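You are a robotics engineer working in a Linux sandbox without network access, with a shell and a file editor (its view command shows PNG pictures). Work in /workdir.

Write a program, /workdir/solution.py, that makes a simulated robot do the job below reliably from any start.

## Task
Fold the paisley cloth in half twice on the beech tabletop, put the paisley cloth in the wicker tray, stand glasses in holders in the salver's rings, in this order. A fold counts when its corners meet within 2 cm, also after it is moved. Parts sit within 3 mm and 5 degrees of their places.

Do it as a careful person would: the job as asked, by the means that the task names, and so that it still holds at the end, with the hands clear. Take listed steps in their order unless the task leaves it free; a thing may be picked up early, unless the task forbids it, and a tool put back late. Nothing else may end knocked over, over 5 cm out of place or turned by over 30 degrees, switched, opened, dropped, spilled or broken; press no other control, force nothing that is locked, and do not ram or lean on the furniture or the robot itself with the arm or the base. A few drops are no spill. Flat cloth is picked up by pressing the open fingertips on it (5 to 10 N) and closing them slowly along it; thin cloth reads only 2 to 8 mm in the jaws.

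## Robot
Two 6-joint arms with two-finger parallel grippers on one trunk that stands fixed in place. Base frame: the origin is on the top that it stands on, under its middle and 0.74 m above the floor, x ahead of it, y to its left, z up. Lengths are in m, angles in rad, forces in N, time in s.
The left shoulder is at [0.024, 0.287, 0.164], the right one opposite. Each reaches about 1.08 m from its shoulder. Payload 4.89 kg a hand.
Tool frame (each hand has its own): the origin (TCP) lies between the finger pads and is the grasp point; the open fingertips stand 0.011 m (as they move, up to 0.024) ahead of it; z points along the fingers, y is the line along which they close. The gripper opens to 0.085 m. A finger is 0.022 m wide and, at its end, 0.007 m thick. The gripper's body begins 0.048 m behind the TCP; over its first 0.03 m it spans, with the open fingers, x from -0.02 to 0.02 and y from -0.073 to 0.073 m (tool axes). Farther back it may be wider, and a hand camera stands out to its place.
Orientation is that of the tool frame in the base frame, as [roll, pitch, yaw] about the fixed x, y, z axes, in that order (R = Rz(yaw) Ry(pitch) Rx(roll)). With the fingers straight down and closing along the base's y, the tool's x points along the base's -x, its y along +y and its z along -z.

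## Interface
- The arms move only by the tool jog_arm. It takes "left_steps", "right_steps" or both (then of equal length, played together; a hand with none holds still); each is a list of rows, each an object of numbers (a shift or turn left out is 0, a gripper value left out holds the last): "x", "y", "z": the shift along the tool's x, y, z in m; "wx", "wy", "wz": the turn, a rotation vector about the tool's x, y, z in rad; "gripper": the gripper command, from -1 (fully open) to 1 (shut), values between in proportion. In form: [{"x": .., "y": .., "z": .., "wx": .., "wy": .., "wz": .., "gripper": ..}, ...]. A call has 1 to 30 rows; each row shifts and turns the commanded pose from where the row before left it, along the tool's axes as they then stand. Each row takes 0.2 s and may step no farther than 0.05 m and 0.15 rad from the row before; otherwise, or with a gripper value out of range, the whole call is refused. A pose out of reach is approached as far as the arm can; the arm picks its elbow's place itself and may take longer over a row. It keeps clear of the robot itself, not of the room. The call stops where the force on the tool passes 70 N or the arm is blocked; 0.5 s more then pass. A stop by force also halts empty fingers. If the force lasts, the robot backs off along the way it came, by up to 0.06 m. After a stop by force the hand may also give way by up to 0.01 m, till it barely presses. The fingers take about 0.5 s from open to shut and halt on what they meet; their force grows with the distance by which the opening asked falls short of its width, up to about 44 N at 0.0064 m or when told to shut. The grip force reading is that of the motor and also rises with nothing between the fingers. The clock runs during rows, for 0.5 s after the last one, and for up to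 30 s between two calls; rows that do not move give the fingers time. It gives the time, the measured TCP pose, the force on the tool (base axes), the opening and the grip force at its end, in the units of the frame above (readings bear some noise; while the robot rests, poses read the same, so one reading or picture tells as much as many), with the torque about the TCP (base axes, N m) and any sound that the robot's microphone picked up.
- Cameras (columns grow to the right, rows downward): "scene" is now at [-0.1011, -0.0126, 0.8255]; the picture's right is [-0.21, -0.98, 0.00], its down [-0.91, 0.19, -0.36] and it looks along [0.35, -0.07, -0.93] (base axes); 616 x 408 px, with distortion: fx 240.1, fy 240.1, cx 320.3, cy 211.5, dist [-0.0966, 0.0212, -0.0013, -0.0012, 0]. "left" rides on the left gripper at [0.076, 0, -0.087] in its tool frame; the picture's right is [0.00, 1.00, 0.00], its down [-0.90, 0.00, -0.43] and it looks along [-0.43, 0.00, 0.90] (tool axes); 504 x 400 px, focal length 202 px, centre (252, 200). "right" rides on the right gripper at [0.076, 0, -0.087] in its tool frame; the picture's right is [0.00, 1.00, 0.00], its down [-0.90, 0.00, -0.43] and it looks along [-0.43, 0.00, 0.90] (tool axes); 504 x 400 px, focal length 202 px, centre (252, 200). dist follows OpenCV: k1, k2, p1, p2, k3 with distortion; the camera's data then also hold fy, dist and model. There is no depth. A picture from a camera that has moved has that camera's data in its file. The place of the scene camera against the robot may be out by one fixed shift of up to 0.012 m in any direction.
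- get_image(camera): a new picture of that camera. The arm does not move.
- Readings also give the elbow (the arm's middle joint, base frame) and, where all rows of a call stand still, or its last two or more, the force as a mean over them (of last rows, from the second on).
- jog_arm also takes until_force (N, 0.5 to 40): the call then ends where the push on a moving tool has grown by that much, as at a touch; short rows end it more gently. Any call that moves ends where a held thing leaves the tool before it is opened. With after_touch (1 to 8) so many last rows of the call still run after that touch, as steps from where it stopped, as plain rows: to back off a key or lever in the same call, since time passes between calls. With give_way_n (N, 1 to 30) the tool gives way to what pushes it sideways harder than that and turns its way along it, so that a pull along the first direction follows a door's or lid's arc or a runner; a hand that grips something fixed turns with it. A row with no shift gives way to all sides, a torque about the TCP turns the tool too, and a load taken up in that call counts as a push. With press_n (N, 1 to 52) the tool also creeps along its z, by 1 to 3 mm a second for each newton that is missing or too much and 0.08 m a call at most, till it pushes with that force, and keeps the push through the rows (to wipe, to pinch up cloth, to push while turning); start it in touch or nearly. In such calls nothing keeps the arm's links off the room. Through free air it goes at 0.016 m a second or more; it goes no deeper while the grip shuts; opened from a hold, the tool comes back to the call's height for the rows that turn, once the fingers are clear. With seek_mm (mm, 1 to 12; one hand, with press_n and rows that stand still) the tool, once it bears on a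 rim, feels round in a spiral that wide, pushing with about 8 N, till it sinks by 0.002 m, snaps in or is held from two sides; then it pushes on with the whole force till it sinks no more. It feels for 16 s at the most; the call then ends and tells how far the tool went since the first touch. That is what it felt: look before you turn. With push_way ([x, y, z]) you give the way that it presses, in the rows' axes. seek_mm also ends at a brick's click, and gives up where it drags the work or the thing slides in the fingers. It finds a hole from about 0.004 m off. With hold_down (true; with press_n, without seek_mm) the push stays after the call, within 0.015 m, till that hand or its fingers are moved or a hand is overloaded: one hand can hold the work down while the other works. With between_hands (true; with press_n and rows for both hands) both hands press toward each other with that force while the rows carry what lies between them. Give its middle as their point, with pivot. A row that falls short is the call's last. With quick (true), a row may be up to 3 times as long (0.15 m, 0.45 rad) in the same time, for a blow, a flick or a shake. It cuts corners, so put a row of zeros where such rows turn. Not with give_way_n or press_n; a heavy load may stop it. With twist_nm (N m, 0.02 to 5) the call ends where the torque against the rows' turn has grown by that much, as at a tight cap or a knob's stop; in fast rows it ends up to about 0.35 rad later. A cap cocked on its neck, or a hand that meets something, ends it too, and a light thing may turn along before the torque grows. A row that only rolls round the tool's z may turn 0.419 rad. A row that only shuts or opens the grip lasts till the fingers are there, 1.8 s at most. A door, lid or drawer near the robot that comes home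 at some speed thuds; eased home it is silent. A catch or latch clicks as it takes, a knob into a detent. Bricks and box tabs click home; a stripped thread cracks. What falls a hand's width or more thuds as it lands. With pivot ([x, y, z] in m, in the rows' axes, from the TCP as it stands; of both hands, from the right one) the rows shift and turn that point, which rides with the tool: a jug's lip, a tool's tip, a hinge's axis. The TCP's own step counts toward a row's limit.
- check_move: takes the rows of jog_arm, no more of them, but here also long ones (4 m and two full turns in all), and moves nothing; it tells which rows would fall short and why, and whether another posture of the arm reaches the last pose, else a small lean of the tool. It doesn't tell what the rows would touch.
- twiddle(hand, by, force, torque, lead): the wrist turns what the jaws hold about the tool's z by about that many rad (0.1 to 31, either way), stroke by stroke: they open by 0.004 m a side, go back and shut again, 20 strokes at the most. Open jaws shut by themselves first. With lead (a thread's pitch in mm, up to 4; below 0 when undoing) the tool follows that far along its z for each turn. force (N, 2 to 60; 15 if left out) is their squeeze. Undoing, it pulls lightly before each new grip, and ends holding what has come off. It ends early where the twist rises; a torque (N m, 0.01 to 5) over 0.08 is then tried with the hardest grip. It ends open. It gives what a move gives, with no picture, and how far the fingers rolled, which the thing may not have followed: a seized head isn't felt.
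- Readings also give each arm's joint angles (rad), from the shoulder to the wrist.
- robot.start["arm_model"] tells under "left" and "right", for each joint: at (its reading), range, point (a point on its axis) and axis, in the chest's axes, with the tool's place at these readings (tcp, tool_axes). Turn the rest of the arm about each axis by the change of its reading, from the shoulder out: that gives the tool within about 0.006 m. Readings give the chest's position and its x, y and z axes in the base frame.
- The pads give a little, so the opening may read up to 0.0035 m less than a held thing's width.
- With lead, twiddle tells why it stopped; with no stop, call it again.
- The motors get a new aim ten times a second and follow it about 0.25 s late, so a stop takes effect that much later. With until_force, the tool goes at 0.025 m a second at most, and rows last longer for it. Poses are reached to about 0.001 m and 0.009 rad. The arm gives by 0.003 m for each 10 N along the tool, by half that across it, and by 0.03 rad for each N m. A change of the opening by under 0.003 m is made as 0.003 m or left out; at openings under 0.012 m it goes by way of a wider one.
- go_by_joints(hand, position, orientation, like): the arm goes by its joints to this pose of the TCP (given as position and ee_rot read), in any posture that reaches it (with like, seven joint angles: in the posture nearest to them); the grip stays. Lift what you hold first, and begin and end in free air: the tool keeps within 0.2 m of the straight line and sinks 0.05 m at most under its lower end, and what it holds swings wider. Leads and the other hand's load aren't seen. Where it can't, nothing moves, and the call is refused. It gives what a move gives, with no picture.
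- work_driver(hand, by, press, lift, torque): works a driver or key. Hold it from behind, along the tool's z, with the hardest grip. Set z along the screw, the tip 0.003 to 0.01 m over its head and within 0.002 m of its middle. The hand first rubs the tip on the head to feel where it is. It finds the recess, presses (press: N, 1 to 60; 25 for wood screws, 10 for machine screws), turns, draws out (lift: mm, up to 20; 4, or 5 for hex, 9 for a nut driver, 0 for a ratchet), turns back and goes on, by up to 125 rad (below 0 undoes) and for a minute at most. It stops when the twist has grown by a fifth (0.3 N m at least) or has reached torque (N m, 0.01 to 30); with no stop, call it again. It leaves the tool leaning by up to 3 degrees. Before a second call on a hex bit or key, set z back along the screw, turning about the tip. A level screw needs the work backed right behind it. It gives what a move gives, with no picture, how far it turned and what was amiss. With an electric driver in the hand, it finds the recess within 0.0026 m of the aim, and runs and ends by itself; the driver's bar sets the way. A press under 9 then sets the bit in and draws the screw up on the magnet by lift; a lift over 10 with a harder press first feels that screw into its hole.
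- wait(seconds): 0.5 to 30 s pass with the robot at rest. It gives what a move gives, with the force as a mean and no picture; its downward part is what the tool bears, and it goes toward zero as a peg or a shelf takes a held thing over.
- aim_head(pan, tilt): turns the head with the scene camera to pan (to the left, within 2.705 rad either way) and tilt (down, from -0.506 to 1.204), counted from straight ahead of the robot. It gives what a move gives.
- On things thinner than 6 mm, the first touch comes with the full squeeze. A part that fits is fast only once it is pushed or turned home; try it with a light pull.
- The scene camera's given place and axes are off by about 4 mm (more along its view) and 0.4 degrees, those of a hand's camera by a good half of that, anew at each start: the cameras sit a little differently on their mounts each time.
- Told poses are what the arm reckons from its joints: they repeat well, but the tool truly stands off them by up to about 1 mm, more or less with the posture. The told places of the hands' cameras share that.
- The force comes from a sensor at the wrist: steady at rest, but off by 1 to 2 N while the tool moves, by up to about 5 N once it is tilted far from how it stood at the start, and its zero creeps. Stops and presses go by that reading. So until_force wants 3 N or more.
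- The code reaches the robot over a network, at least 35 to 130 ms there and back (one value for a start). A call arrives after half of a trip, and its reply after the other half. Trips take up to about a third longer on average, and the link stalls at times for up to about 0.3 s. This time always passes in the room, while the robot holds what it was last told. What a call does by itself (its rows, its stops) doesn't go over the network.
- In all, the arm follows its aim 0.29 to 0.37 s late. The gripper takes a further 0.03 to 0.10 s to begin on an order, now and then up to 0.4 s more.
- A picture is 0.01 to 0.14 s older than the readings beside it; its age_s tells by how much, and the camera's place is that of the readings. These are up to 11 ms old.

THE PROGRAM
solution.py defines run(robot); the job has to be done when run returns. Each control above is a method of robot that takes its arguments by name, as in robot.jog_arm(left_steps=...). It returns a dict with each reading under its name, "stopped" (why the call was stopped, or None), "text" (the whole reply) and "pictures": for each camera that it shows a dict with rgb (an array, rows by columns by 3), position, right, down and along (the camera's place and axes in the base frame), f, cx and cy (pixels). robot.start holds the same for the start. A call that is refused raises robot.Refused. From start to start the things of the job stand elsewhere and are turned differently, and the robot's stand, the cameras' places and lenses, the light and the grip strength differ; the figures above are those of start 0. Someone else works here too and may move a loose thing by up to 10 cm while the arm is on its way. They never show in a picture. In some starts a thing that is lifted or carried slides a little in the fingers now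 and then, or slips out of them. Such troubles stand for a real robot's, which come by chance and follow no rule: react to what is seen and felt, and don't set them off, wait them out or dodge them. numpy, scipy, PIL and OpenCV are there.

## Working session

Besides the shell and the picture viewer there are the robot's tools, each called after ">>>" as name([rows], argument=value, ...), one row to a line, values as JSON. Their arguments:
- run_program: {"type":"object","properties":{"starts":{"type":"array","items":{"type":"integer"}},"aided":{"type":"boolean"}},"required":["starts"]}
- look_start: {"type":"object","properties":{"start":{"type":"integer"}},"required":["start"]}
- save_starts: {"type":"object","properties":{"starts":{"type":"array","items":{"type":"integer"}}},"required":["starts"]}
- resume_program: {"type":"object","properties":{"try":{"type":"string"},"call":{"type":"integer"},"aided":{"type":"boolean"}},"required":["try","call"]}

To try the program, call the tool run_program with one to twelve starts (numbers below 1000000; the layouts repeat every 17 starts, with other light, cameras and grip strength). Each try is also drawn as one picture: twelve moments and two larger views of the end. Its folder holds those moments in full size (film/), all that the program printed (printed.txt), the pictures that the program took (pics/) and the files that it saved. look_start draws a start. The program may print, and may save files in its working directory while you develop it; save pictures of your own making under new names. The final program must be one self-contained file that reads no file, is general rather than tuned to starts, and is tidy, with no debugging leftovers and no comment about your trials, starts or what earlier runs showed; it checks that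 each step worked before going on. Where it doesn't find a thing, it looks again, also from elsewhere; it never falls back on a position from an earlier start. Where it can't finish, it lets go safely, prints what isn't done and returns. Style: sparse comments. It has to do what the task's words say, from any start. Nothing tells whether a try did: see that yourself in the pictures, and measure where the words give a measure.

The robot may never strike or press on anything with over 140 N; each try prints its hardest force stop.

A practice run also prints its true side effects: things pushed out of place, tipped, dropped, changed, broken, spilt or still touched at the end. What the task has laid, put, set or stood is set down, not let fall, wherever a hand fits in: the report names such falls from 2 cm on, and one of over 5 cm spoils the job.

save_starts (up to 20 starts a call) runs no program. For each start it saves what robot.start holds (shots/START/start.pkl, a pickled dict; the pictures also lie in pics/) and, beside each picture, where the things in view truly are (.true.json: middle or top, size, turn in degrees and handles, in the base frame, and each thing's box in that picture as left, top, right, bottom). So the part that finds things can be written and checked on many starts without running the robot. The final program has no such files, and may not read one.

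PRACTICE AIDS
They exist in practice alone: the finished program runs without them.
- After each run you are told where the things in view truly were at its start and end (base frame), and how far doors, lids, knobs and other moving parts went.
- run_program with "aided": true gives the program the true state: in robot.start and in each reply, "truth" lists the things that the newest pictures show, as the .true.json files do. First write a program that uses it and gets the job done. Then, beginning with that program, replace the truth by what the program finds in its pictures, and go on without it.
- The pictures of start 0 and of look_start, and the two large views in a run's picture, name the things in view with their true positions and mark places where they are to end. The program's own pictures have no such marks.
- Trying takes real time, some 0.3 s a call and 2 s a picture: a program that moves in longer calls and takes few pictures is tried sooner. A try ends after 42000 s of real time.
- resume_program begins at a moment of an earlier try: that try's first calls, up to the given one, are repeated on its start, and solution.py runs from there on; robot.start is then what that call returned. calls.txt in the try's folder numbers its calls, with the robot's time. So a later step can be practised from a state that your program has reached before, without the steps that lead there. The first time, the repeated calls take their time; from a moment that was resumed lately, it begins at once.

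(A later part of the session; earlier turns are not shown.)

```bash
cd /workdir && cat dev/p3_cloth.py
```

```text
# ---------------------------------------------------------------- the cloth

@dataclass
class Table:
    """The table's edge on the right hand's side: u runs along it away from the robot, v into the table."""
    u: np.ndarray
    v: np.ndarray
    edge: float

    def point(self, along, overhang):
        return along * self.u + (self.edge - overhang) * self.v


def level_axes(pose, ahead, turns=4):
    """Of the axes of a level thing, the one nearest to ahead, and the one to its left."""
    u = extreme(toward(pose[3] + np.arange(turns) * 2 * np.pi / turns), ahead)
    return u, np.cross(Z, u)


def find_table(rig, cloth):
    u, v = level_axes(cloth, cloth[:3], 2)
    for reach in (0.0, 0.06, -0.06):
        start = cloth[:3] - CLOTH[1] / 2 * v + reach * u
        views = [rig.look_down('right', start + inside * v, 0.24, heading(-u)) for inside in (0.08, 0.0)]
        point, outward, contrast = table_edge(views, start, -v)
        if contrast > 0.2:
            return Table(np.cross(Z, outward), -outward, -point @ outward)
    raise Trouble("the table's edge was not found")


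def top_corner(field, u, outward):
    return extreme(field, u + outward) + BORDER * (u + outward)


def press(rig, poses):
    """Sets the fingertips on the cloth."""
    rig.follow({hand: [pose.moved(0.06 * Z, pose.opening), pose] for hand, pose in poses.items()})
    rig.grip(poses, [next(iter(poses.values())).opening] * 4, press_n=PRESS)


def arc(start, end, axes, hinge, angle, parts):
    """Poses that carry a gripped edge over a fold."""
    rise = 0.41 * apart(start, end) * Z
    return [by_tip(start + (end - start) * s + rise * np.sin(np.pi * s), turn(hinge, angle * s) @ axes) for s in parts]


def holds_cloth(rig, hand):
    return CLOTH_HELD < rig.opening(hand) < 0.012


def pinch_near_corners(rig, cloth):
    """Pinches up both near corners; gives the cloth's axes and how far each corner stands out of its pinch."""
    u, v = level_axes(cloth, cloth[:3], 2)
    corners = {hand: cloth[:3] - CLOTH[0] / 2 * u + side * CLOTH[1] / 2 * v for hand, side in SIDE.items()}
    free, flaps = list(SIDE), {}
    for _ in range(8):
        axes = {hand: turn(v, -0.04) @ down(heading(SIDE[hand] * v)) for hand in free}
        rig.travel({hand: Pose(corners[hand] - SIDE[hand] * 0.04 * v + 0.15 * Z, axes[hand], PINCH_OPEN) for hand in free})
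        pinches, strayed = {}, 0
        for hand in free:
            outward = SIDE[hand] * v
            border, _ = cloth_print(rig.look(hand), corners[hand], 0.16)
            corner = extreme(border, outward - u)
            strayed, corners[hand] = max(strayed, apart(corner, corners[hand])), corner
            edge = extreme(border[abs((corner - border) @ outward - PINCH_SIDE) < 0.011], -u)
            flaps[hand] = (edge - corner) @ u + PINCH_DEPTH
            spot = corner + flaps[hand] * u - PINCH_SIDE * outward
            pinches[hand] = Pose(spot + 0.005 * Z - fingertip(PINCH_OPEN) * axes[hand][:, 2], axes[hand], PINCH_OPEN)
        if strayed > 0.025:
            v = unit(corners['left'] - corners['right'])
            u = np.cross(v, Z)
            continue
        press(rig, pinches)
        rig.grip(free, [*np.linspace(PINCH_OPEN - 0.005, 0, 9), 0], press_n=PRESS)
        free = [hand for hand in SIDE if not holds_cloth(rig, hand)]
        if not free:
            return u, v, flaps
        rig.follow({hand: [rig.pose(hand).moved(0.005 * Z, 0.02), rig.pose(hand).moved(0.04 * Z)] for hand in free})
    raise Trouble('the corners of the cloth could not be pinched up')


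def first_fold(rig, cloth):
    """Lays the near edge on the far edge; gives the top corners and how far each misses the one below."""
    u, v, flaps = pinch_near_corners(rig, cloth)
    held = {hand: rig.pose(hand) for hand in SIDE}
    far = {hand: flat(held[hand].tip) + (CLOTH[0] - 0.03) * u + side * PINCH_SIDE * v for hand, side in SIDE.items()}

    def carry(parts):
        ways = {}
        for hand, side in SIDE.items():
            end = far[hand] - (flaps[hand] + LAND_SHORT[hand]) * u - side * LAND_INSIDE[hand] * v
            ways[hand] = arc(flat(held[hand].tip) + 0.002 * Z, end + 0.012 * Z, held[hand].axes, v, np.radians(25), parts)
        rig.follow(ways)
    carry(np.r_[1:11, 10] / 16)
    for hand, side in SIDE.items():
        far[hand] = extreme(cloth_print(rig.look(hand), far[hand], 0.08)[0], u + side * v)
    carry(np.r_[11:17] / 16)
    ways = {}
    for hand, side in SIDE.items():
        pose, axes = rig.pose(hand), down(heading(side * v))
        above = Pose(far[hand] - 0.02 * u + 0.22 * Z - axes @ CAMERA, axes, 0.07)
        ways[hand] = [pose.moved(0, 0.025), pose.moved(0.015 * u + 0.004 * Z), pose.moved(0.015 * u + 0.05 * Z), above, above]
    rig.follow(ways, step=0.025)
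    tops = {hand: top_corner(cloth_print(rig.look(hand), far[hand], 0.12)[1], u, side * v) for hand, side in SIDE.items()}
    gaps = {hand: tops[hand] - far[hand] for hand in SIDE}
    return tops, gaps


def drag(rig, grips, pivot, goal, angle, thickness):
    """Slides and turns folded cloth under pressed fingertips, so that pivot comes to goal."""
    poses = {hand: Pose(spot + (fingertip(opening) + thickness) * Z, down(yaw), opening)
             for hand, (spot, yaw, opening) in grips.items()}
    rig.travel({hand: pose.moved(0.1 * Z, pose.opening) for hand, pose in poses.items()})
    press(rig, poses)
    ways = {}
    for hand, (spot, yaw, _) in grips.items():
        end, start = goal + turn(Z, angle) @ (spot - pivot), rig.pose(hand).tcp
        ways[hand] = [Pose(start + flat(end - start) * s, down(yaw + angle * s)) for s in (0.5, 1)]
    rig.follow(ways, step=0.015, press_n=DRAG_PRESS)
    rig.follow({hand: [rig.pose(hand).moved(0.07 * Z)] for hand in grips})


def clamp_pose(table, along):
    return by_tip(table.point(along, 0.005), turn(table.u, CLAMP_TILT) @ down(heading(-table.u)))


def clamp_way(rig, table, along):
    pose = clamp_pose(table, along)
    before = rig.route('right', pose.moved(0.08 * Z - 0.09 * table.v, 0.07))
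    return before + [pose.moved(-0.07 * table.v - 0.003 * Z), pose.moved(-0.003 * Z)]


def clamp(rig, table, along):
    """Takes all layers by their faces where they stand over the table's edge."""
    pose = clamp_pose(table, along)
    rig.move('right', *clamp_way(rig, table, along))
    rig.move('right', pose.moved(0.002 * Z, 0.03), pose.moved(0.003 * Z, 0), pose.moved(0.003 * Z))
    if holds_cloth(rig, 'right'):
        return pose.moved(0.003 * Z)
    rig.move('right', pose.moved(0, 0.06), pose, pose.moved(-0.07 * table.v))
    return None


def clamp_overhang(rig, table, corner, inset, thickness):
    """Sees that the right far corner overhangs enough and clamps near it; gives the hand's pose and that corner."""
    u, v = table.u, table.v
    for _ in range(5):
        border, field = cloth_print(rig.look_down('right', corner - 0.02 * u, 0.23, heading(-u)), corner - 0.05 * u, 0.17)
        corner = top_corner(field, u, -v)
        along = corner @ u - inset
        overhang = table.edge - extreme(border[abs(border @ u - along) < 0.011], -v) @ v
        if abs(overhang - OVERHANG) < 0.012 and rig.reaches({'right': clamp_way(rig, table, along)}):
            pose = clamp(rig, table, along)
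            if pose:
                return pose, corner
            continue
        goal = corner - (OVERHANG - overhang) * v - max(corner @ u - clamp_place(rig, table, corner @ u), 0) * u
        drag(rig, {'right': (table.point(corner @ u - 0.075, -0.06), heading(-v), 0.07)}, corner, goal, 0, thickness)
        corner = goal
    raise Trouble("the cloth could not be clamped at the table's edge")


def clamp_place(rig, table, farthest):
    """How far along the edge the cloth's far side may lie for the right hand to get at it."""
    for along in farthest - np.arange(0, 0.2, 0.015):
        if rig.reaches({'right': clamp_way(rig, table, along - 0.025)}):
            return along
    raise Trouble("the right hand cannot work at the table's edge")


def second_fold(rig, table, tops, gaps, limit):
    """Slides the strip's right end over the edge, clamps it and lays it on the left end; gives the corner stack."""
    u, v = table.u, table.v
    length = unit(tops['left'] - tops['right'])
    across = np.cross(length, Z)
    goal = table.point(clamp_place(rig, table, min(np.mean(list(tops.values()), 0) @ u, limit)), OVERHANG)
    grips = {hand: (tops[hand] - 0.075 * across - side * 0.085 * length, heading(side * length), 0.07)
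             for hand, side in SIDE.items()}
    drag(rig, grips, tops['right'], goal, wrap(heading(v) - heading(length)), 0.008)
    rig.park('left')
    pose, corner = clamp_overhang(rig, table, goal, 0.045, 0.008)
    reach = flat(pose.tip) - (corner - gaps['right'] / 2)
    target = corner + CLOTH[1] * v

    def carry(parts):
        end = target + (reach @ u) * u - (reach @ v + LAND_SHORT['clamp']) * v + 0.017 * Z
        rig.move('right', *arc(pose.tip, end, pose.axes, u, -CLAMP_TILT - np.radians(28), parts))
    carry(np.r_[1:13, 12] / 18)
    target = top_corner(cloth_print(rig.look('right'), target - 0.02 * (u + v), 0.08)[1], u, v) - gaps['left'] / 2
    carry(np.r_[13:19] / 18)
    pose = rig.pose('right')
    rig.move('right', pose.moved(0, 0.014), pose.moved(0.035 * v + 0.005 * Z), pose.moved(0.05 * v + 0.06 * Z), step=0.02)
    border, field = cloth_print(rig.look_down('right', target - 0.02 * u, 0.23, heading(-u)), target - 0.06 * (u + v), 0.17)
    return top_corner(field, u, v)


def stow(rig, table, stack, tray):
    """Turns the packet's open side over the edge, clamps it there and lays it in the tray from the far side."""
    u, v = table.u, table.v
    goal = table.point(stack @ u - 0.025, OVERHANG)
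    drag(rig, {'right': (stack - 0.065 * u - 0.095 * v, heading(-v), 0.04)}, stack, goal, -np.pi / 2, 0.014)
    tray = locate(rig, 'right', 'tray', tray)
    pose, corner = clamp_overhang(rig, table, goal, 0.055, 0.014)
    a, b = level_axes(tray, u)
    end = tray[:3] - (CLOTH[1] / 4 - 0.055 - 0.01) * b - 0.03 * a

    def over(ahead, height, lean):
        return by_tip(end + ahead * a + height * Z, turn(b, -np.radians(lean)) @ down(heading(b)))
    rig.move('right', by_tip(pose.tip + 0.06 * Z, turn(u, -0.3) @ pose.axes),
             by_tip(pose.tip + 0.19 * Z + 0.08 * v, turn(u, -0.5) @ pose.axes), over(-0.05, 0.2, 45), over(0.125, 0.19, 50), step=0.03)
    rig.move('right', over(0.125, 0.135, 50), over(0.056, 0.089, 35), over(0, 0.018, 25), step=0.02)
    pose = rig.pose('right')
    rig.move('right', pose.moved(0, 0.014), pose.moved(0.015 * (Z - a)), pose.moved(0.1 * Z - 0.04 * a), step=0.02)
    border, field = cloth_print(rig.look_down('right', tray[:3] - 0.05 * a, 0.26, heading(-a)), tray[:3], 0.17)
    if (abs((border - tray[:3]) @ np.c_[a, b]) > np.array(TRAY[:2]) / 2).any():
        raise Trouble('the cloth does not lie inside the tray')


def fold_and_stow(rig, cloth, tray):
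    rig.calibrate('right', cloth[:3])
    table = find_table(rig, cloth)
    a, b = level_axes(tray, table.u)
    limit = tray[:3] @ table.u - TRAY[0] / 2 * abs(a @ table.u) - TRAY[1] / 2 * abs(b @ table.u) - 0.04
    tops, gaps = first_fold(rig, cloth)
    stack = second_fold(rig, table, tops, gaps, limit)
    stow(rig, table, stack, tray)
```

```bash
cd /workdir && cat dev/p4_glass.py dev/p5_run.py
```

```text
# ---------------------------------------------------------------- the glasses

@dataclass
class Seat:
    """Where a cup's foot is to rest, and how high the wall round that place is."""
    kind: str
    foot: np.ndarray
    wall: float = 0.0
    row: np.ndarray = None


@dataclass
class Bench:
    """What the last survey showed."""
    salver: np.ndarray
    cups: list
    views: list

    @property
    def rings(self):
        return self.salver[:3] + RING_PITCH * np.outer([-1, 0, 1], toward(self.salver[3]))

    def at(self, point, reach=0.02):
        return next((cup for cup in self.cups if apart(cup.middle, point) < reach and cup.tilt < 35), None)

    def without(self, cup):
        return [other for other in self.cups if other is not cup]

    def loose(self, kind):
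        return [cup for cup in self.cups if cup.kind == kind and not any(self.at(ring) is cup for ring in self.rings)]

    def lacks(self, kind, least=CUP_SEEN):
        """Whether fewer cups of a kind were seen than there are rings; a glass in a ring hides its holder."""
        seen = [cup for cup in self.cups if cup.kind == kind and cup.score > least]
        hidden = [cup for cup in map(self.at, self.rings) if cup and cup.kind != kind and kind == 'holder']
        return len(seen + hidden) < RINGS


def two_views(rig, spot, height):
    bearing = heading(spot - rig.base['left'])
    return [rig.look_down('left', spot + 0.045 * toward(bearing + roll), height + more, bearing + roll)
            for roll, more in ((3.7, 0), (2.2, 0.03))]


def study(rig, cup):
    """What a doubtful or lying cup turns out to be from near by."""
    try:
        views = two_views(rig, cup.middle, 0.21)
    except Trouble:
        return [cup]
    return [found for lying in (False, True) for found in find_cups(views, cup.kind, cup.middle, 0.05, lying, 3)]


def survey(rig, salver, middle):
    """Finds the salver and all cups, looking further afield while some are missing."""
    views = two_views(rig, middle, 0.3)
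    pose, score = best_level(views, 'salver', salver)
    bench = Bench(pose if score > LEVEL_THINGS['salver'][2] else locate(rig, 'left', 'salver', salver), [], views)
    for spot in [middle, bench.salver[:3], *(middle + 0.22 * toward(np.radians([45, 105, 165, 225])))]:
        try:
            views = views if spot is middle else two_views(rig, spot, 0.3)
        except Trouble:
            continue
        for kind, lying in (('glass', False), ('holder', False), ('glass', True), ('holder', True)):
            if bench.lacks(kind, CUP_SURE if kind == 'glass' else CUP_SEEN):
                bench.cups = distinct(bench.cups + find_cups(views, kind, spot, 0.21, lying))
        for cup in [cup for cup in bench.cups if cup.views is views and (cup.score < CUP_SURE or cup.tilt > 45)]:
            bench.cups = distinct(bench.without(cup) + study(rig, cup))
        if not any(map(bench.lacks, HEIGHT)):
            break
    for cup in bench.cups:
        cup.handle = find_handle(cup) if cup.kind == 'holder' else None
    return bench


def free_seats(bench, cup, cloth=None):
    """Bare level places for a cup, the best first."""
    plan = ground(cup.middle, 0.22, 0.003, 0.004)
    rough, colours = [], []
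    for view in bench.views:
        colours.append(cv2.GaussianBlur(np.log(view.at(view.rgb, plan) + 25), None, 1.0))
        slope = cv2.morphologyEx(colours[-1], cv2.MORPH_GRADIENT, np.ones((3, 3))).max(2) + 1 - view.at(view.clear, plan)
        rough.append(cv2.dilate(slope, cv2.getStructuringElement(cv2.MORPH_ELLIPSE, (17, 17))))
    cost = np.min(rough, 0) + 0.5 * apart(plan, cup.middle) + 0.3 * (colours[0].mean(2) < np.median(colours[0]) - 0.5)
    keep_off = [(other.middle, 0.07) for other in bench.without(cup)]
    for point, distance in keep_off + [(ring, 0.085) for ring in bench.rings] + [(np.zeros(3), 0.12)]:
        cost[apart(plan, point) < distance] = 9
    inward = unit(flat(-bench.salver[:3]))
    cost[(plan - bench.salver[:3]) @ inward < 0.03] = 9
    if cloth is not None:
        u, v = level_axes(cloth, cloth[:3], 2)
        cost[(abs((plan - cloth[:3]) @ np.c_[u, v]) < np.array(CLOTH) / 2 + 0.075).all(-1)] = 9
    return [Seat('table', flat(spot)) for spot in peaks(plan.reshape(-1, 3), -cost.ravel(), 3, 0.05)]


def hand_balls(opening):
    """Balls (x, y, z, radius) that cover the gripper, in the tool's frame."""
    pad = opening / 2 + 0.0035
    half = [(x, pad, z, 0.004) for x in (-0.008, 0, 0.008) for z in (fingertip(opening) - 0.003, 0.003, -0.012)]
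    half += [(0, pad + 0.009, -0.024, 0.01), (0, (pad + 0.07) / 2, -0.042, 0.012)]
    half += [(x, y, -0.06, 0.012) for x in (-0.008, 0.008) for y in (0.01, 0.035, 0.061)]
    back = [(0, 0, -0.12, 0.045), (0, 0, -0.17, 0.045), (0.045, 0, -0.09, 0.018), (*CAMERA, 0.018)]
    return np.r_[half, np.multiply(half, [1, -1, 1, 1]), back]


def cup_balls(cup):
    rim = circle(RIM - 0.004, 12) @ swing(Z, cup.axis).T
    points = [cup.top - depth * cup.axis + rim for depth in np.linspace(0.004, HEIGHT[cup.kind] - 0.004, 5)]
    points = np.concatenate(points + ([] if cup.handle is None else [handle_line(cup, cup.handle)]))
    return np.c_[points, np.full(len(points), 0.004)]


def clearance(balls, poses, cups, floor, handles=()):
    """The least gap between balls that ride on the tool and the cups or the floor, for each pose."""
    points = np.array([pose.tcp + balls[:, :3] @ pose.axes.T for pose in poses])
    gaps = [points[..., 2] - floor]
    for cup in cups:
        along = (points - cup.middle) @ cup.axis
        wide = np.linalg.norm(points - cup.middle - along[..., None] * cup.axis, axis=-1) - RIM
        high = abs(along) - HEIGHT[cup.kind] / 2
        gaps.append(np.hypot(np.maximum(wide, 0), np.maximum(high, 0)) + np.minimum(np.maximum(wide, high), 0))
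    for cup in [*cups, *handles]:
        if cup.handle is not None:
            gaps.append(np.linalg.norm(points[:, :, None] - handle_line(cup, cup.handle), axis=-1).min(-1) - 0.003)
    return (np.min(gaps, 0) - balls[:, 3]).min(1)


def carried(cup, before, after):
    """The cup after the hand that holds it has gone from one pose to another."""
    spin = after.axes @ before.axes.T
    return replace(cup, top=after.tcp + spin @ (cup.top - before.tcp), axis=spin @ cup.axis,
                   handle=None if cup.handle is None else spin @ cup.handle)


def seated(cup, hand, seat):
    """The hand's pose that stands the cup it holds on the seat."""
    spin = swing(cup.axis, Z)
    return Pose(seat.foot + spin @ (hand.tcp - cup.foot), spin @ hand.axes)


def plan_grasp(rig, cup, seat, others):
    """The hand's poses for taking a cup and for seating it: clear of its neighbours and within reach."""
    lying = cup.tilt > 45
    leans, yaws = np.radians([42, 52] if lying else [0, 12, 22, 32]), np.radians(np.arange(0, 360, 5))
    frame, depth = swing(Z, cup.axis) @ turn(Z, heading(cup.axis)), 0.025 if lying else 0.0125
    choices = grid(leans, yaws)

    def hands(top, axes):
        return [Pose(top - axes @ (depth * Z + 0.008 * down(yaw, lean)[:, 2]), axes @ down(yaw, lean)) for lean, yaw in choices]

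    def crowding(poses, floor, handles):
        gaps = [clearance(hand_balls(GRASP_OPEN), [pose.moved(k * Z) for pose in poses], others, floor, handles) for k in (0, 0.015, 0.03)]
        gap = np.min(gaps, 0)
        return np.where(gap > -0.001, 150 * np.maximum(0.008 - gap, 0), np.inf).reshape(len(leans), -1)
    picks, puts = hands(cup.top, frame), hands(seat.foot + HEIGHT[cup.kind] * Z, np.eye(3))
    floor = cup_balls(cup)[:, 2].min() - (0.012 if lying else 0.004)
    pick_cost = crowding(picks, floor, [cup]) + 3 * np.reshape([abs(pose.axes[2, 1]) for pose in picks], (len(leans), -1))
    put_cost = crowding(puts, 0.011, []) + 0.5 * abs(leans - np.radians(15))[:, None]
    turned = wrap(yaws - yaws[:, None])
    pair_cost = 0.15 * abs(wrap(turned - heading(cup.axis)))
    if cup.handle is not None and seat.row is not None:
        askew = abs(toward(heading(cup.handle @ frame) + turned) @ seat.row)
        pair_cost = pair_cost + np.where(askew < 0.8, askew, np.inf)

    def way(pose):
        return rig.route('left', pose.moved(0.06 * Z, GRASP_OPEN)) + [pose]
    cleared = set()
    for _ in range(120):
        cost = pick_cost[:, :, None] + put_cost[:, None, :] + pair_cost
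        lean, i, j = np.unravel_index(np.argmin(cost), cost.shape)
        if np.isinf(cost[lean, i, j]):
            break
        pick, put = picks[lean * len(yaws) + i], puts[lean * len(yaws) + j]
        for pose, costs, k in ((put, put_cost, j), (pick, pick_cost, i)):
            if id(pose) not in cleared and not rig.reaches({'left': way(pose)}):
                costs[lean] += 0.4 * (abs(wrap(yaws - yaws[k])) < 0.3)
                costs[lean, k] = np.inf
                break
            cleared.add(id(pose))
        else:
            if rig.reaches({'left': way(pick) + carry_way(rig, cup, pick, put, seat, others) + [put]}):
                return pick, put
            pick_cost[lean, i] += 0.2
            put_cost[lean, j] += 0.2
    return None


def carry_way(rig, cup, pick, put, seat, others):
    """The lowest way from the pick to just above the seat on which nothing is brushed."""
    balls = cup_balls(cup)
    balls = np.r_[hand_balls(2 * RIM), np.c_[(balls[:, :3] - pick.tcp) @ pick.axes, balls[:, 3]]]
    hover = put.moved((seat.wall + 0.014) * Z)
    for height in hover.tcp[2] + np.arange(0, 0.1, 0.01):
        dense = rig.route('left', hover, height, pick, 24)[:-1]
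        if dense[0].tcp[2] > pick.tcp[2] + 0.012 and clearance(balls, dense, others, 0.011).min() > 0.008:
            break
    return dense[::4] + [hover]


def look_again(rig, cup, yaw):
    """A near view of a cup, to sharpen its place and to see that it is still there."""
    view = rig.look_down('left', cup.middle + 0.02 * toward(yaw), 0.24, yaw)
    near = fit_cup([view], cup.kind, cup.top, cup.axis)
    if near.score < CUP_SEEN - 0.1 or apart(near.middle, cup.middle) > 0.007:
        raise Trouble(f'the {cup.kind} is no longer where it was')
    return replace(fit_cup([view, view, *cup.views], cup.kind, cup.top, cup.axis), handle=cup.handle)


def check_seat(rig, bench, seat, yaw):
    if seat.kind == 'holder':
        return replace(seat, foot=flat(look_again(rig, bench.at(seat.foot), yaw).top) + seat.foot[2] * Z)
    if seat.kind == 'ring':
        view = rig.look_down('left', seat.foot + 0.02 * toward(yaw), 0.22, yaw)
        pose, score = best_level([view], 'salver', bench.salver)
        if score < LEVEL_THINGS['salver'][2] or apart(pose[:3], bench.salver[:3]) > 0.007:
            raise Trouble('the salver is no longer where it was')
        rings = replace(bench, salver=fit_level([view, view, *bench.views], salver_model, pose, 0.001)[0]).rings
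        return replace(seat, foot=rings[np.argmin(apart(rings, seat.foot))] + RING_FLOOR * Z)
    return seat


def take(rig, pick):
    rig.travel({'left': pick.moved(0.05 * Z, GRASP_OPEN)})
    if rig.move('left', pick, step=0.01, until_force=6) and rig.pose('left').tcp[2] > pick.tcp[2] + 0.005:
        raise Trouble('the fingers met something on their way down')
    rig.grip(['left'], [0.052, 0, 0])
    if not 0.036 < rig.opening('left') < 0.051:
        raise Trouble('the fingers did not close on a cup')


def lower_into(rig, cup, seat):
    """Lowers the held cup until it rests, and tries a little to each side where it lands on the wall."""
    hand = rig.pose('left')
    seen = fit_held(rig.look('left', masked=False), cup, hand.axes)
    slid = np.linalg.norm(seen.foot - cup.foot) > 0.006
    first, second = (seated(guess, hand, seat) for guess in ((seen, cup) if slid else (cup, seen)))
    ahead = unit(flat(first.axes[:, 0]))
    tries = [first, second] + [first.moved(0.004 * step) for step in (ahead, -ahead, np.cross(Z, ahead), np.cross(ahead, Z))]

    def sink(put):
        rig.move('left', put.moved((seat.wall + 0.012) * Z), step=0.02)
        if not rig.move('left', put.moved(-0.009 * Z), step=0.004, until_force=4):
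            raise Trouble(f'the {cup.kind} met nothing where its seat was')
        return rig.pose('left').tcp[2] - put.tcp[2]
    short = []
    for put in tries:
        short.append(sink(put))
        if not seat.wall or short[-1] < 0.6 * seat.wall:
            return
        rig.move('left', rig.pose('left').moved(0.01 * Z))
    if min(short) > 0.015:
        raise Trouble(f'the {cup.kind} would not go into its seat')
    sink(tries[np.argmin(short)])


def transfer(rig, bench, cup, seats):
    others = bench.without(cup)
    for seat in seats:
        plan = plan_grasp(rig, cup, seat, others)
        if plan:
            break
    else:
        raise Trouble(f'no way was found to move the {cup.kind}')
    pick, put = plan
    aim = check_seat(rig, bench, seat, heading(put.axes[:, 0]))
    near = look_again(rig, cup, heading(pick.axes[:, 0]))
    pick, put = pick.moved(near.middle - cup.middle), put.moved(aim.foot - seat.foot)
    cup = replace(cup, top=cup.top + near.middle - cup.middle)
    take(rig, pick)
    pick = rig.pose('left')
    rig.move('left', *carry_way(rig, cup, pick, put, aim, others), step=0.03)
    lower_into(rig, carried(cup, pick, rig.pose('left')), aim)
    pose = rig.pose('left')
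    rig.move('left', pose.moved(0, 0.054), pose.moved(0, 0.062), pose, pose.moved(0.07 * Z), step=0.02)


def next_move(rig, bench, failures):
    """The cup to move next and the seats to try for it; None when every ring has its glass."""
    rings = sorted(bench.rings, key=lambda ring: apart(ring, rig.base['right']))
    row, moves = toward(bench.salver[3]), {'holder': [], 'glass': []}
    for ring in rings:
        cup = bench.at(ring)
        into_ring = Seat('ring', ring + RING_FLOOR * Z, RING_WALL, row)
        if cup and apart(cup.top, ring) > 0.0045 + 0.002 * (cup.kind == 'glass'):
            moves['holder'].append((cup, [into_ring] if cup.kind == 'holder' else free_seats(bench, cup)))
        elif not cup or cup.kind == 'holder':
            kind = 'glass' if cup else 'holder'
            seat = Seat('holder', flat(cup.top) + (RING_FLOOR + HOLDER_FLOOR) * Z, HEIGHT['holder'] - HOLDER_FLOOR) if cup else into_ring
            for loose in sorted(bench.loose(kind), key=lambda c: apart(c.middle, ring) + 0.05 * (c.tilt > 10)):
                moves[kind].append((loose, [seat] if loose.tilt < 45 else free_seats(bench, loose)))
            if not bench.loose(kind):
                moves[kind].append(None)
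    moves = moves['holder'] + moves['glass']
    if moves and not any(moves):
        raise Trouble('a glass or a holder was not found')
    moves = [move for move in moves if move]
    return moves[failures // 2 % len(moves)] if moves else None


def work_middle(bench):
    points = np.array([cup.middle for cup in bench.cups] + list(bench.rings))
    (x, y), _ = cv2.minEnclosingCircle(np.float32(points[:, :2]))
    return np.array([x, y, 0])


def persist(rig, bench, choose, rounds):
    """Surveys and makes the chosen move in turn, until there is none."""
    failures = 0
    for _ in range(rounds):
        try:
            move = choose(bench, failures)
            if not move:
                return bench
            transfer(rig, bench, *move)
            failures = 0
        except Trouble as trouble:
            print(f'Trying again: {trouble}.')
            failures += 1
            rig.let_go('left')
        bench = survey(rig, bench.salver, work_middle(bench))
    raise Trouble('the cups could not all be put in place')


def clear_cloth(rig, bench, cloth):
    """Stands any cup that lies on or against the cloth out of its way."""
    u, v = level_axes(cloth, cloth[:3], 2)

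    def choose(bench, _):
        for cup in bench.cups:
            if (abs((cup_balls(cup)[:, :3] - cloth[:3]) @ np.c_[u, v]) < np.array(CLOTH) / 2 + 0.01).all(1).any():
                return cup, free_seats(bench, cup, cloth)
        return None
    return persist(rig, bench, choose, 8)


# ---------------------------------------------------------------- the job

def do_job(rig, steps):
    rig.park('left', 'right')
    cloth = locate(rig, 'left', 'cloth')
    rig.calibrate('left', cloth[:3])
    tray = locate(rig, 'left', 'tray', avoid=[cloth])
    salver = locate(rig, 'left', 'salver', avoid=[cloth, tray])
    bench = survey(rig, salver, salver[:3] + 0.12 * unit(flat(-salver[:3])))
    bench = clear_cloth(rig, bench, cloth)
    rig.park('left')
    fold_and_stow(rig, cloth, tray)
    steps.pop(0)
    rig.park('right')
    bench = survey(rig, bench.salver, work_middle(bench))
    persist(rig, bench, lambda bench, failures: next_move(rig, bench, failures), 24)
    steps.pop(0)
    rig.park('left')


def run(robot):
    rig = Rig(robot)
    steps = ['folding the cloth and laying it in the tray', 'standing the glasses in the rings']
    try:
        do_job(rig, steps)
    except Trouble as trouble:
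        print(f'Stopped: {trouble}. Not done: {"; ".join(steps) or "nothing"}.')
        for hand in SIDE:
            try:
                rig.let_go(hand)
            except Trouble:
                rig.grip([hand], [rig.opening(hand) + 0.016] * 3)
```

```bash
cd /workdir; cat dev/build.sh dev/wrap.py dev/only_glass.py dev/lg.py dev/a2.py dev/ed.py dev/tl.py
```

```text
#!/bin/bash
# build.sh [final | extra files]
cd /workdir; cat dev/p0_head.py dev/p1_see.py dev/p2_rig.py dev/p3_cloth.py dev/p4_glass.py dev/p5_run.py > dev/full.py
if [ "$1" = final ]; then cp dev/full.py solution.py; else cat dev/full.py "$@" dev/wrap.py > solution.py; fi
python3 -c "import solution" && python3 -m pyflakes dev/full.py 2>/dev/null; wc -l solution.py


# ================================================================ dev logging
import pickle, sys, time, traceback
np.set_printoptions(suppress=True, precision=4, linewidth=200)
LOG = []
def _stack():
    f, out = sys._getframe(2), []
    while f and f.f_code.co_name != 'run':
        out.append(f'{f.f_code.co_name}:{f.f_lineno}'); f = f.f_back
    return out
class Spy:
    def __init__(s, robot): s._r, s.n, s.checks = robot, 0, 0
    def __getattr__(s, k):
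        a = getattr(s._r, k)
        if k in ('start', 'Refused'): return a
        def call(**kw):
            r = a(**kw); s.n += 1
            if k == 'check_move': s.checks += 1; LOG.append(dict(n=s.n, k=k, stack=_stack(), text=r['text'][:300])); return r
            LOG.append(dict(n=s.n, k=k, stack=_stack(), kw={a: b for a, b in kw.items() if 'steps' not in a}, shift=dict(RIG[0].shift),
                            **{a: b for a, b in r.items() if a not in ('pictures', 'text')}, text=r['text'] if r.get('stopped') else ''))
            return r
        return call
RIG = []
def _trace(name):
    f = globals()[name]
    def g(*a, **k):
        t = time.process_time()
        try: r = f(*a, **k)
        except Trouble as e: LOG.append(dict(k='trouble', name=name, text=str(e))); raise
        o = r
        if name == 'survey': o = (r.salver, [dict(vars(c), views=None) for c in r.cups])
        elif name == 'plan_grasp': o = r and [vars(p) for p in r]
        elif name == 'clamp_overhang': o = (vars(r[0]), r[1])
        elif name == 'free_seats': o = [vars(p) for p in r]
        elif hasattr(r, '__dataclass_fields__'): o = dict(vars(r), views=None)
        LOG.append(dict(k='ret', name=name, out=o, cpu=time.process_time()-t, stack=_stack()))
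        return r
    globals()[name] = g
for _n in ('locate best_level camera_shift table_edge find_table top_corner pinch_near_corners first_fold clamp_overhang clamp_place second_fold stow '
           'survey plan_grasp look_again check_seat fit_held lower_into transfer free_seats').split(): _trace(_n)
_init = Rig.__init__
def _init2(s, robot): _init(s, robot); RIG.append(s)
Rig.__init__ = _init2
_run = run
def run(robot):
    spy = Spy(robot)
    try: _run(spy)
    except Exception: print(traceback.format_exc()[-900:])
    finally: pickle.dump(LOG, open('log.pkl', 'wb'))
    print('calls', spy.n, 'checks', spy.checks, 't', RIG[0].state['time'])

_fs = fold_and_stow
def fold_and_stow(rig, cloth, tray):
    if int(rig.robot.start['left_position'][0]*1e4+.5) not in GLASS_ONLY: _fs(rig, cloth, tray); raise Trouble('cloth only')
_key = {0:0.5408,1:0.5545,2:0.6435,3:0.6349,4:0.5612,5:0.5485,6:0.5448,7:0.558,8:0.537,9:0.555,10:0.5659,11:0.543,12:0.6051,13:0.5303,14:0.6206,15:0.5313,16:0.5606}
GLASS_ONLY = [int(_key[k]*1e4+.5) for k in (0, 2, 8, 12)]
import os;os.chdir("/workdir")
import pickle,glob,numpy as np,sys
np.set_printoptions(suppress=True,precision=3,linewidth=200)
U=np.array([1,1,0])/2**.5;V=np.array([-1,1,0])/2**.5;Z=np.array([0,0,1.])
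def uv(p): p=np.asarray(p,float)[...,:3]; return np.round(1000*np.stack([p@U,p@V,p@Z],-1)).astype(int)
def fm(p): p=uv(p); return ','.join(map(str,p)) if p.ndim==1 else ' | '.join(','.join(map(str,q)) for q in p)
def things(l,name):
    t=l.get('truth') or []
    if isinstance(t,dict): t=t['things']
    return [x for x in t if x['name']==name]
def log(d):
    L=pickle.load(open(d+'/log.pkl','rb')); fs=iter(sorted((f for f in glob.glob(d+'/pics/*.png') if '/000_' not in f),key=lambda f:int(f.split('/')[-1].split('_')[0])))
    for l in L:
        if l['k']=='get_image': l['file']=next(fs,None)
    return L
def where(l): return '<'.join(s.split(':')[0] for s in l['stack'] if s.split(':')[0] not in('g','play','follow','move','look','call','do_job','fold_and_stow','_fs','<listcomp>','<dictcomp>'))
def views(L,pred,shift=True):
    from tl import View,load,Rotation
    st={}; out=[]
    for l in L:
        st.update(l)
        if l['k']=='get_image' and pred(l):
            h=l['kw']['camera']
            out.append(View(load(l['file'])) if h=='scene' else View(load(l['file']),l['shift'][h]*shift,(np.array(st[h+'_position']),Rotation.from_euler('xyz',st[h+'_ee_rot']).as_matrix(),st[h+'_grip_width'])))
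    return out
from lg import *
L=log(sys.argv[1]); a,b=int(sys.argv[2]),int(sys.argv[3]); st={}; n=0; hand=sys.argv[4] if len(sys.argv)>4 else 'right'; names=sys.argv[5:] or ['paisley cloth']
for l in L:
    n=l.get('n',n); st.update(l)
    if not a<=n<=b or l['k']=='check_move': continue
    if 'n' in l:
        T=[fm(t['own_corners']) if 'own_corners' in t else fm(t['centre'])+f"/{t['yaw']:.0f}/{t['tilt']}" for nm in names for t in things(l,nm)]
        print(n,st['time'],'<'.join(where(l).split('<')[:2]),' ; '.join(T) if T!=st.get('T') else '','w',round(1000*st['left_grip_width'],1),round(1000*st['right_grip_width'],1),fm(st[hand+'_position']),(l.get('file') or '').split('/')[-1],(l.get('stopped') or '')[:50]); st['T']=T
    elif l['k']=='trouble': print('   TROUBLE',l['name'],l['text'])
    elif l['name']=='top_corner': print('   top',fm(l['out']))
    elif l['name'] in('look_again','fit_held'): print('  ',l['name'],fm(l['out']['top']),l['out']['axis'],round(l['out']['score'],2))
    elif l['name']=='survey': print('   survey',fm(l['out'][0]),[c['kind'][0]+fm(c['top'])+'/%.2f/%.0f'%(c['score'],np.degrees(np.arccos(c['axis'][2]))) for c in l['out'][1]])
    elif l['name'] in('clamp_place',): print('  ',l['name'],l['out'])
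def sub(f,a,b):
    f='/workdir/dev/'+f; s=open(f).read(); assert a in s,(f,a); open(f,'w').write(s.replace(a,b))
def cut(f,a,b,new):
    f='/workdir/dev/'+f; s=open(f).read(); i=s.index(a); j=s.index(b,i) if b else len(s); open(f,'w').write(s[:i]+new+s[j:])
import sys,time; sys.path.insert(0,'/workdir/dev')
import cam
from cam import load,runlog,true_cups,zoom,sheet,proj
for f in ('p0_head','p1_see','p2_rig','p3_cloth','p4_glass'): exec(open(f'/workdir/dev/{f}.py').read())
def mkview(l,shift=(0,0,0)):
    d=load(l['file']); return View(d,shift,None if l['cam']=='scene' else (*l['pose'],l['w']))
def truth(l,name): return [t for t in l['truth'] if t['name']==name]
```

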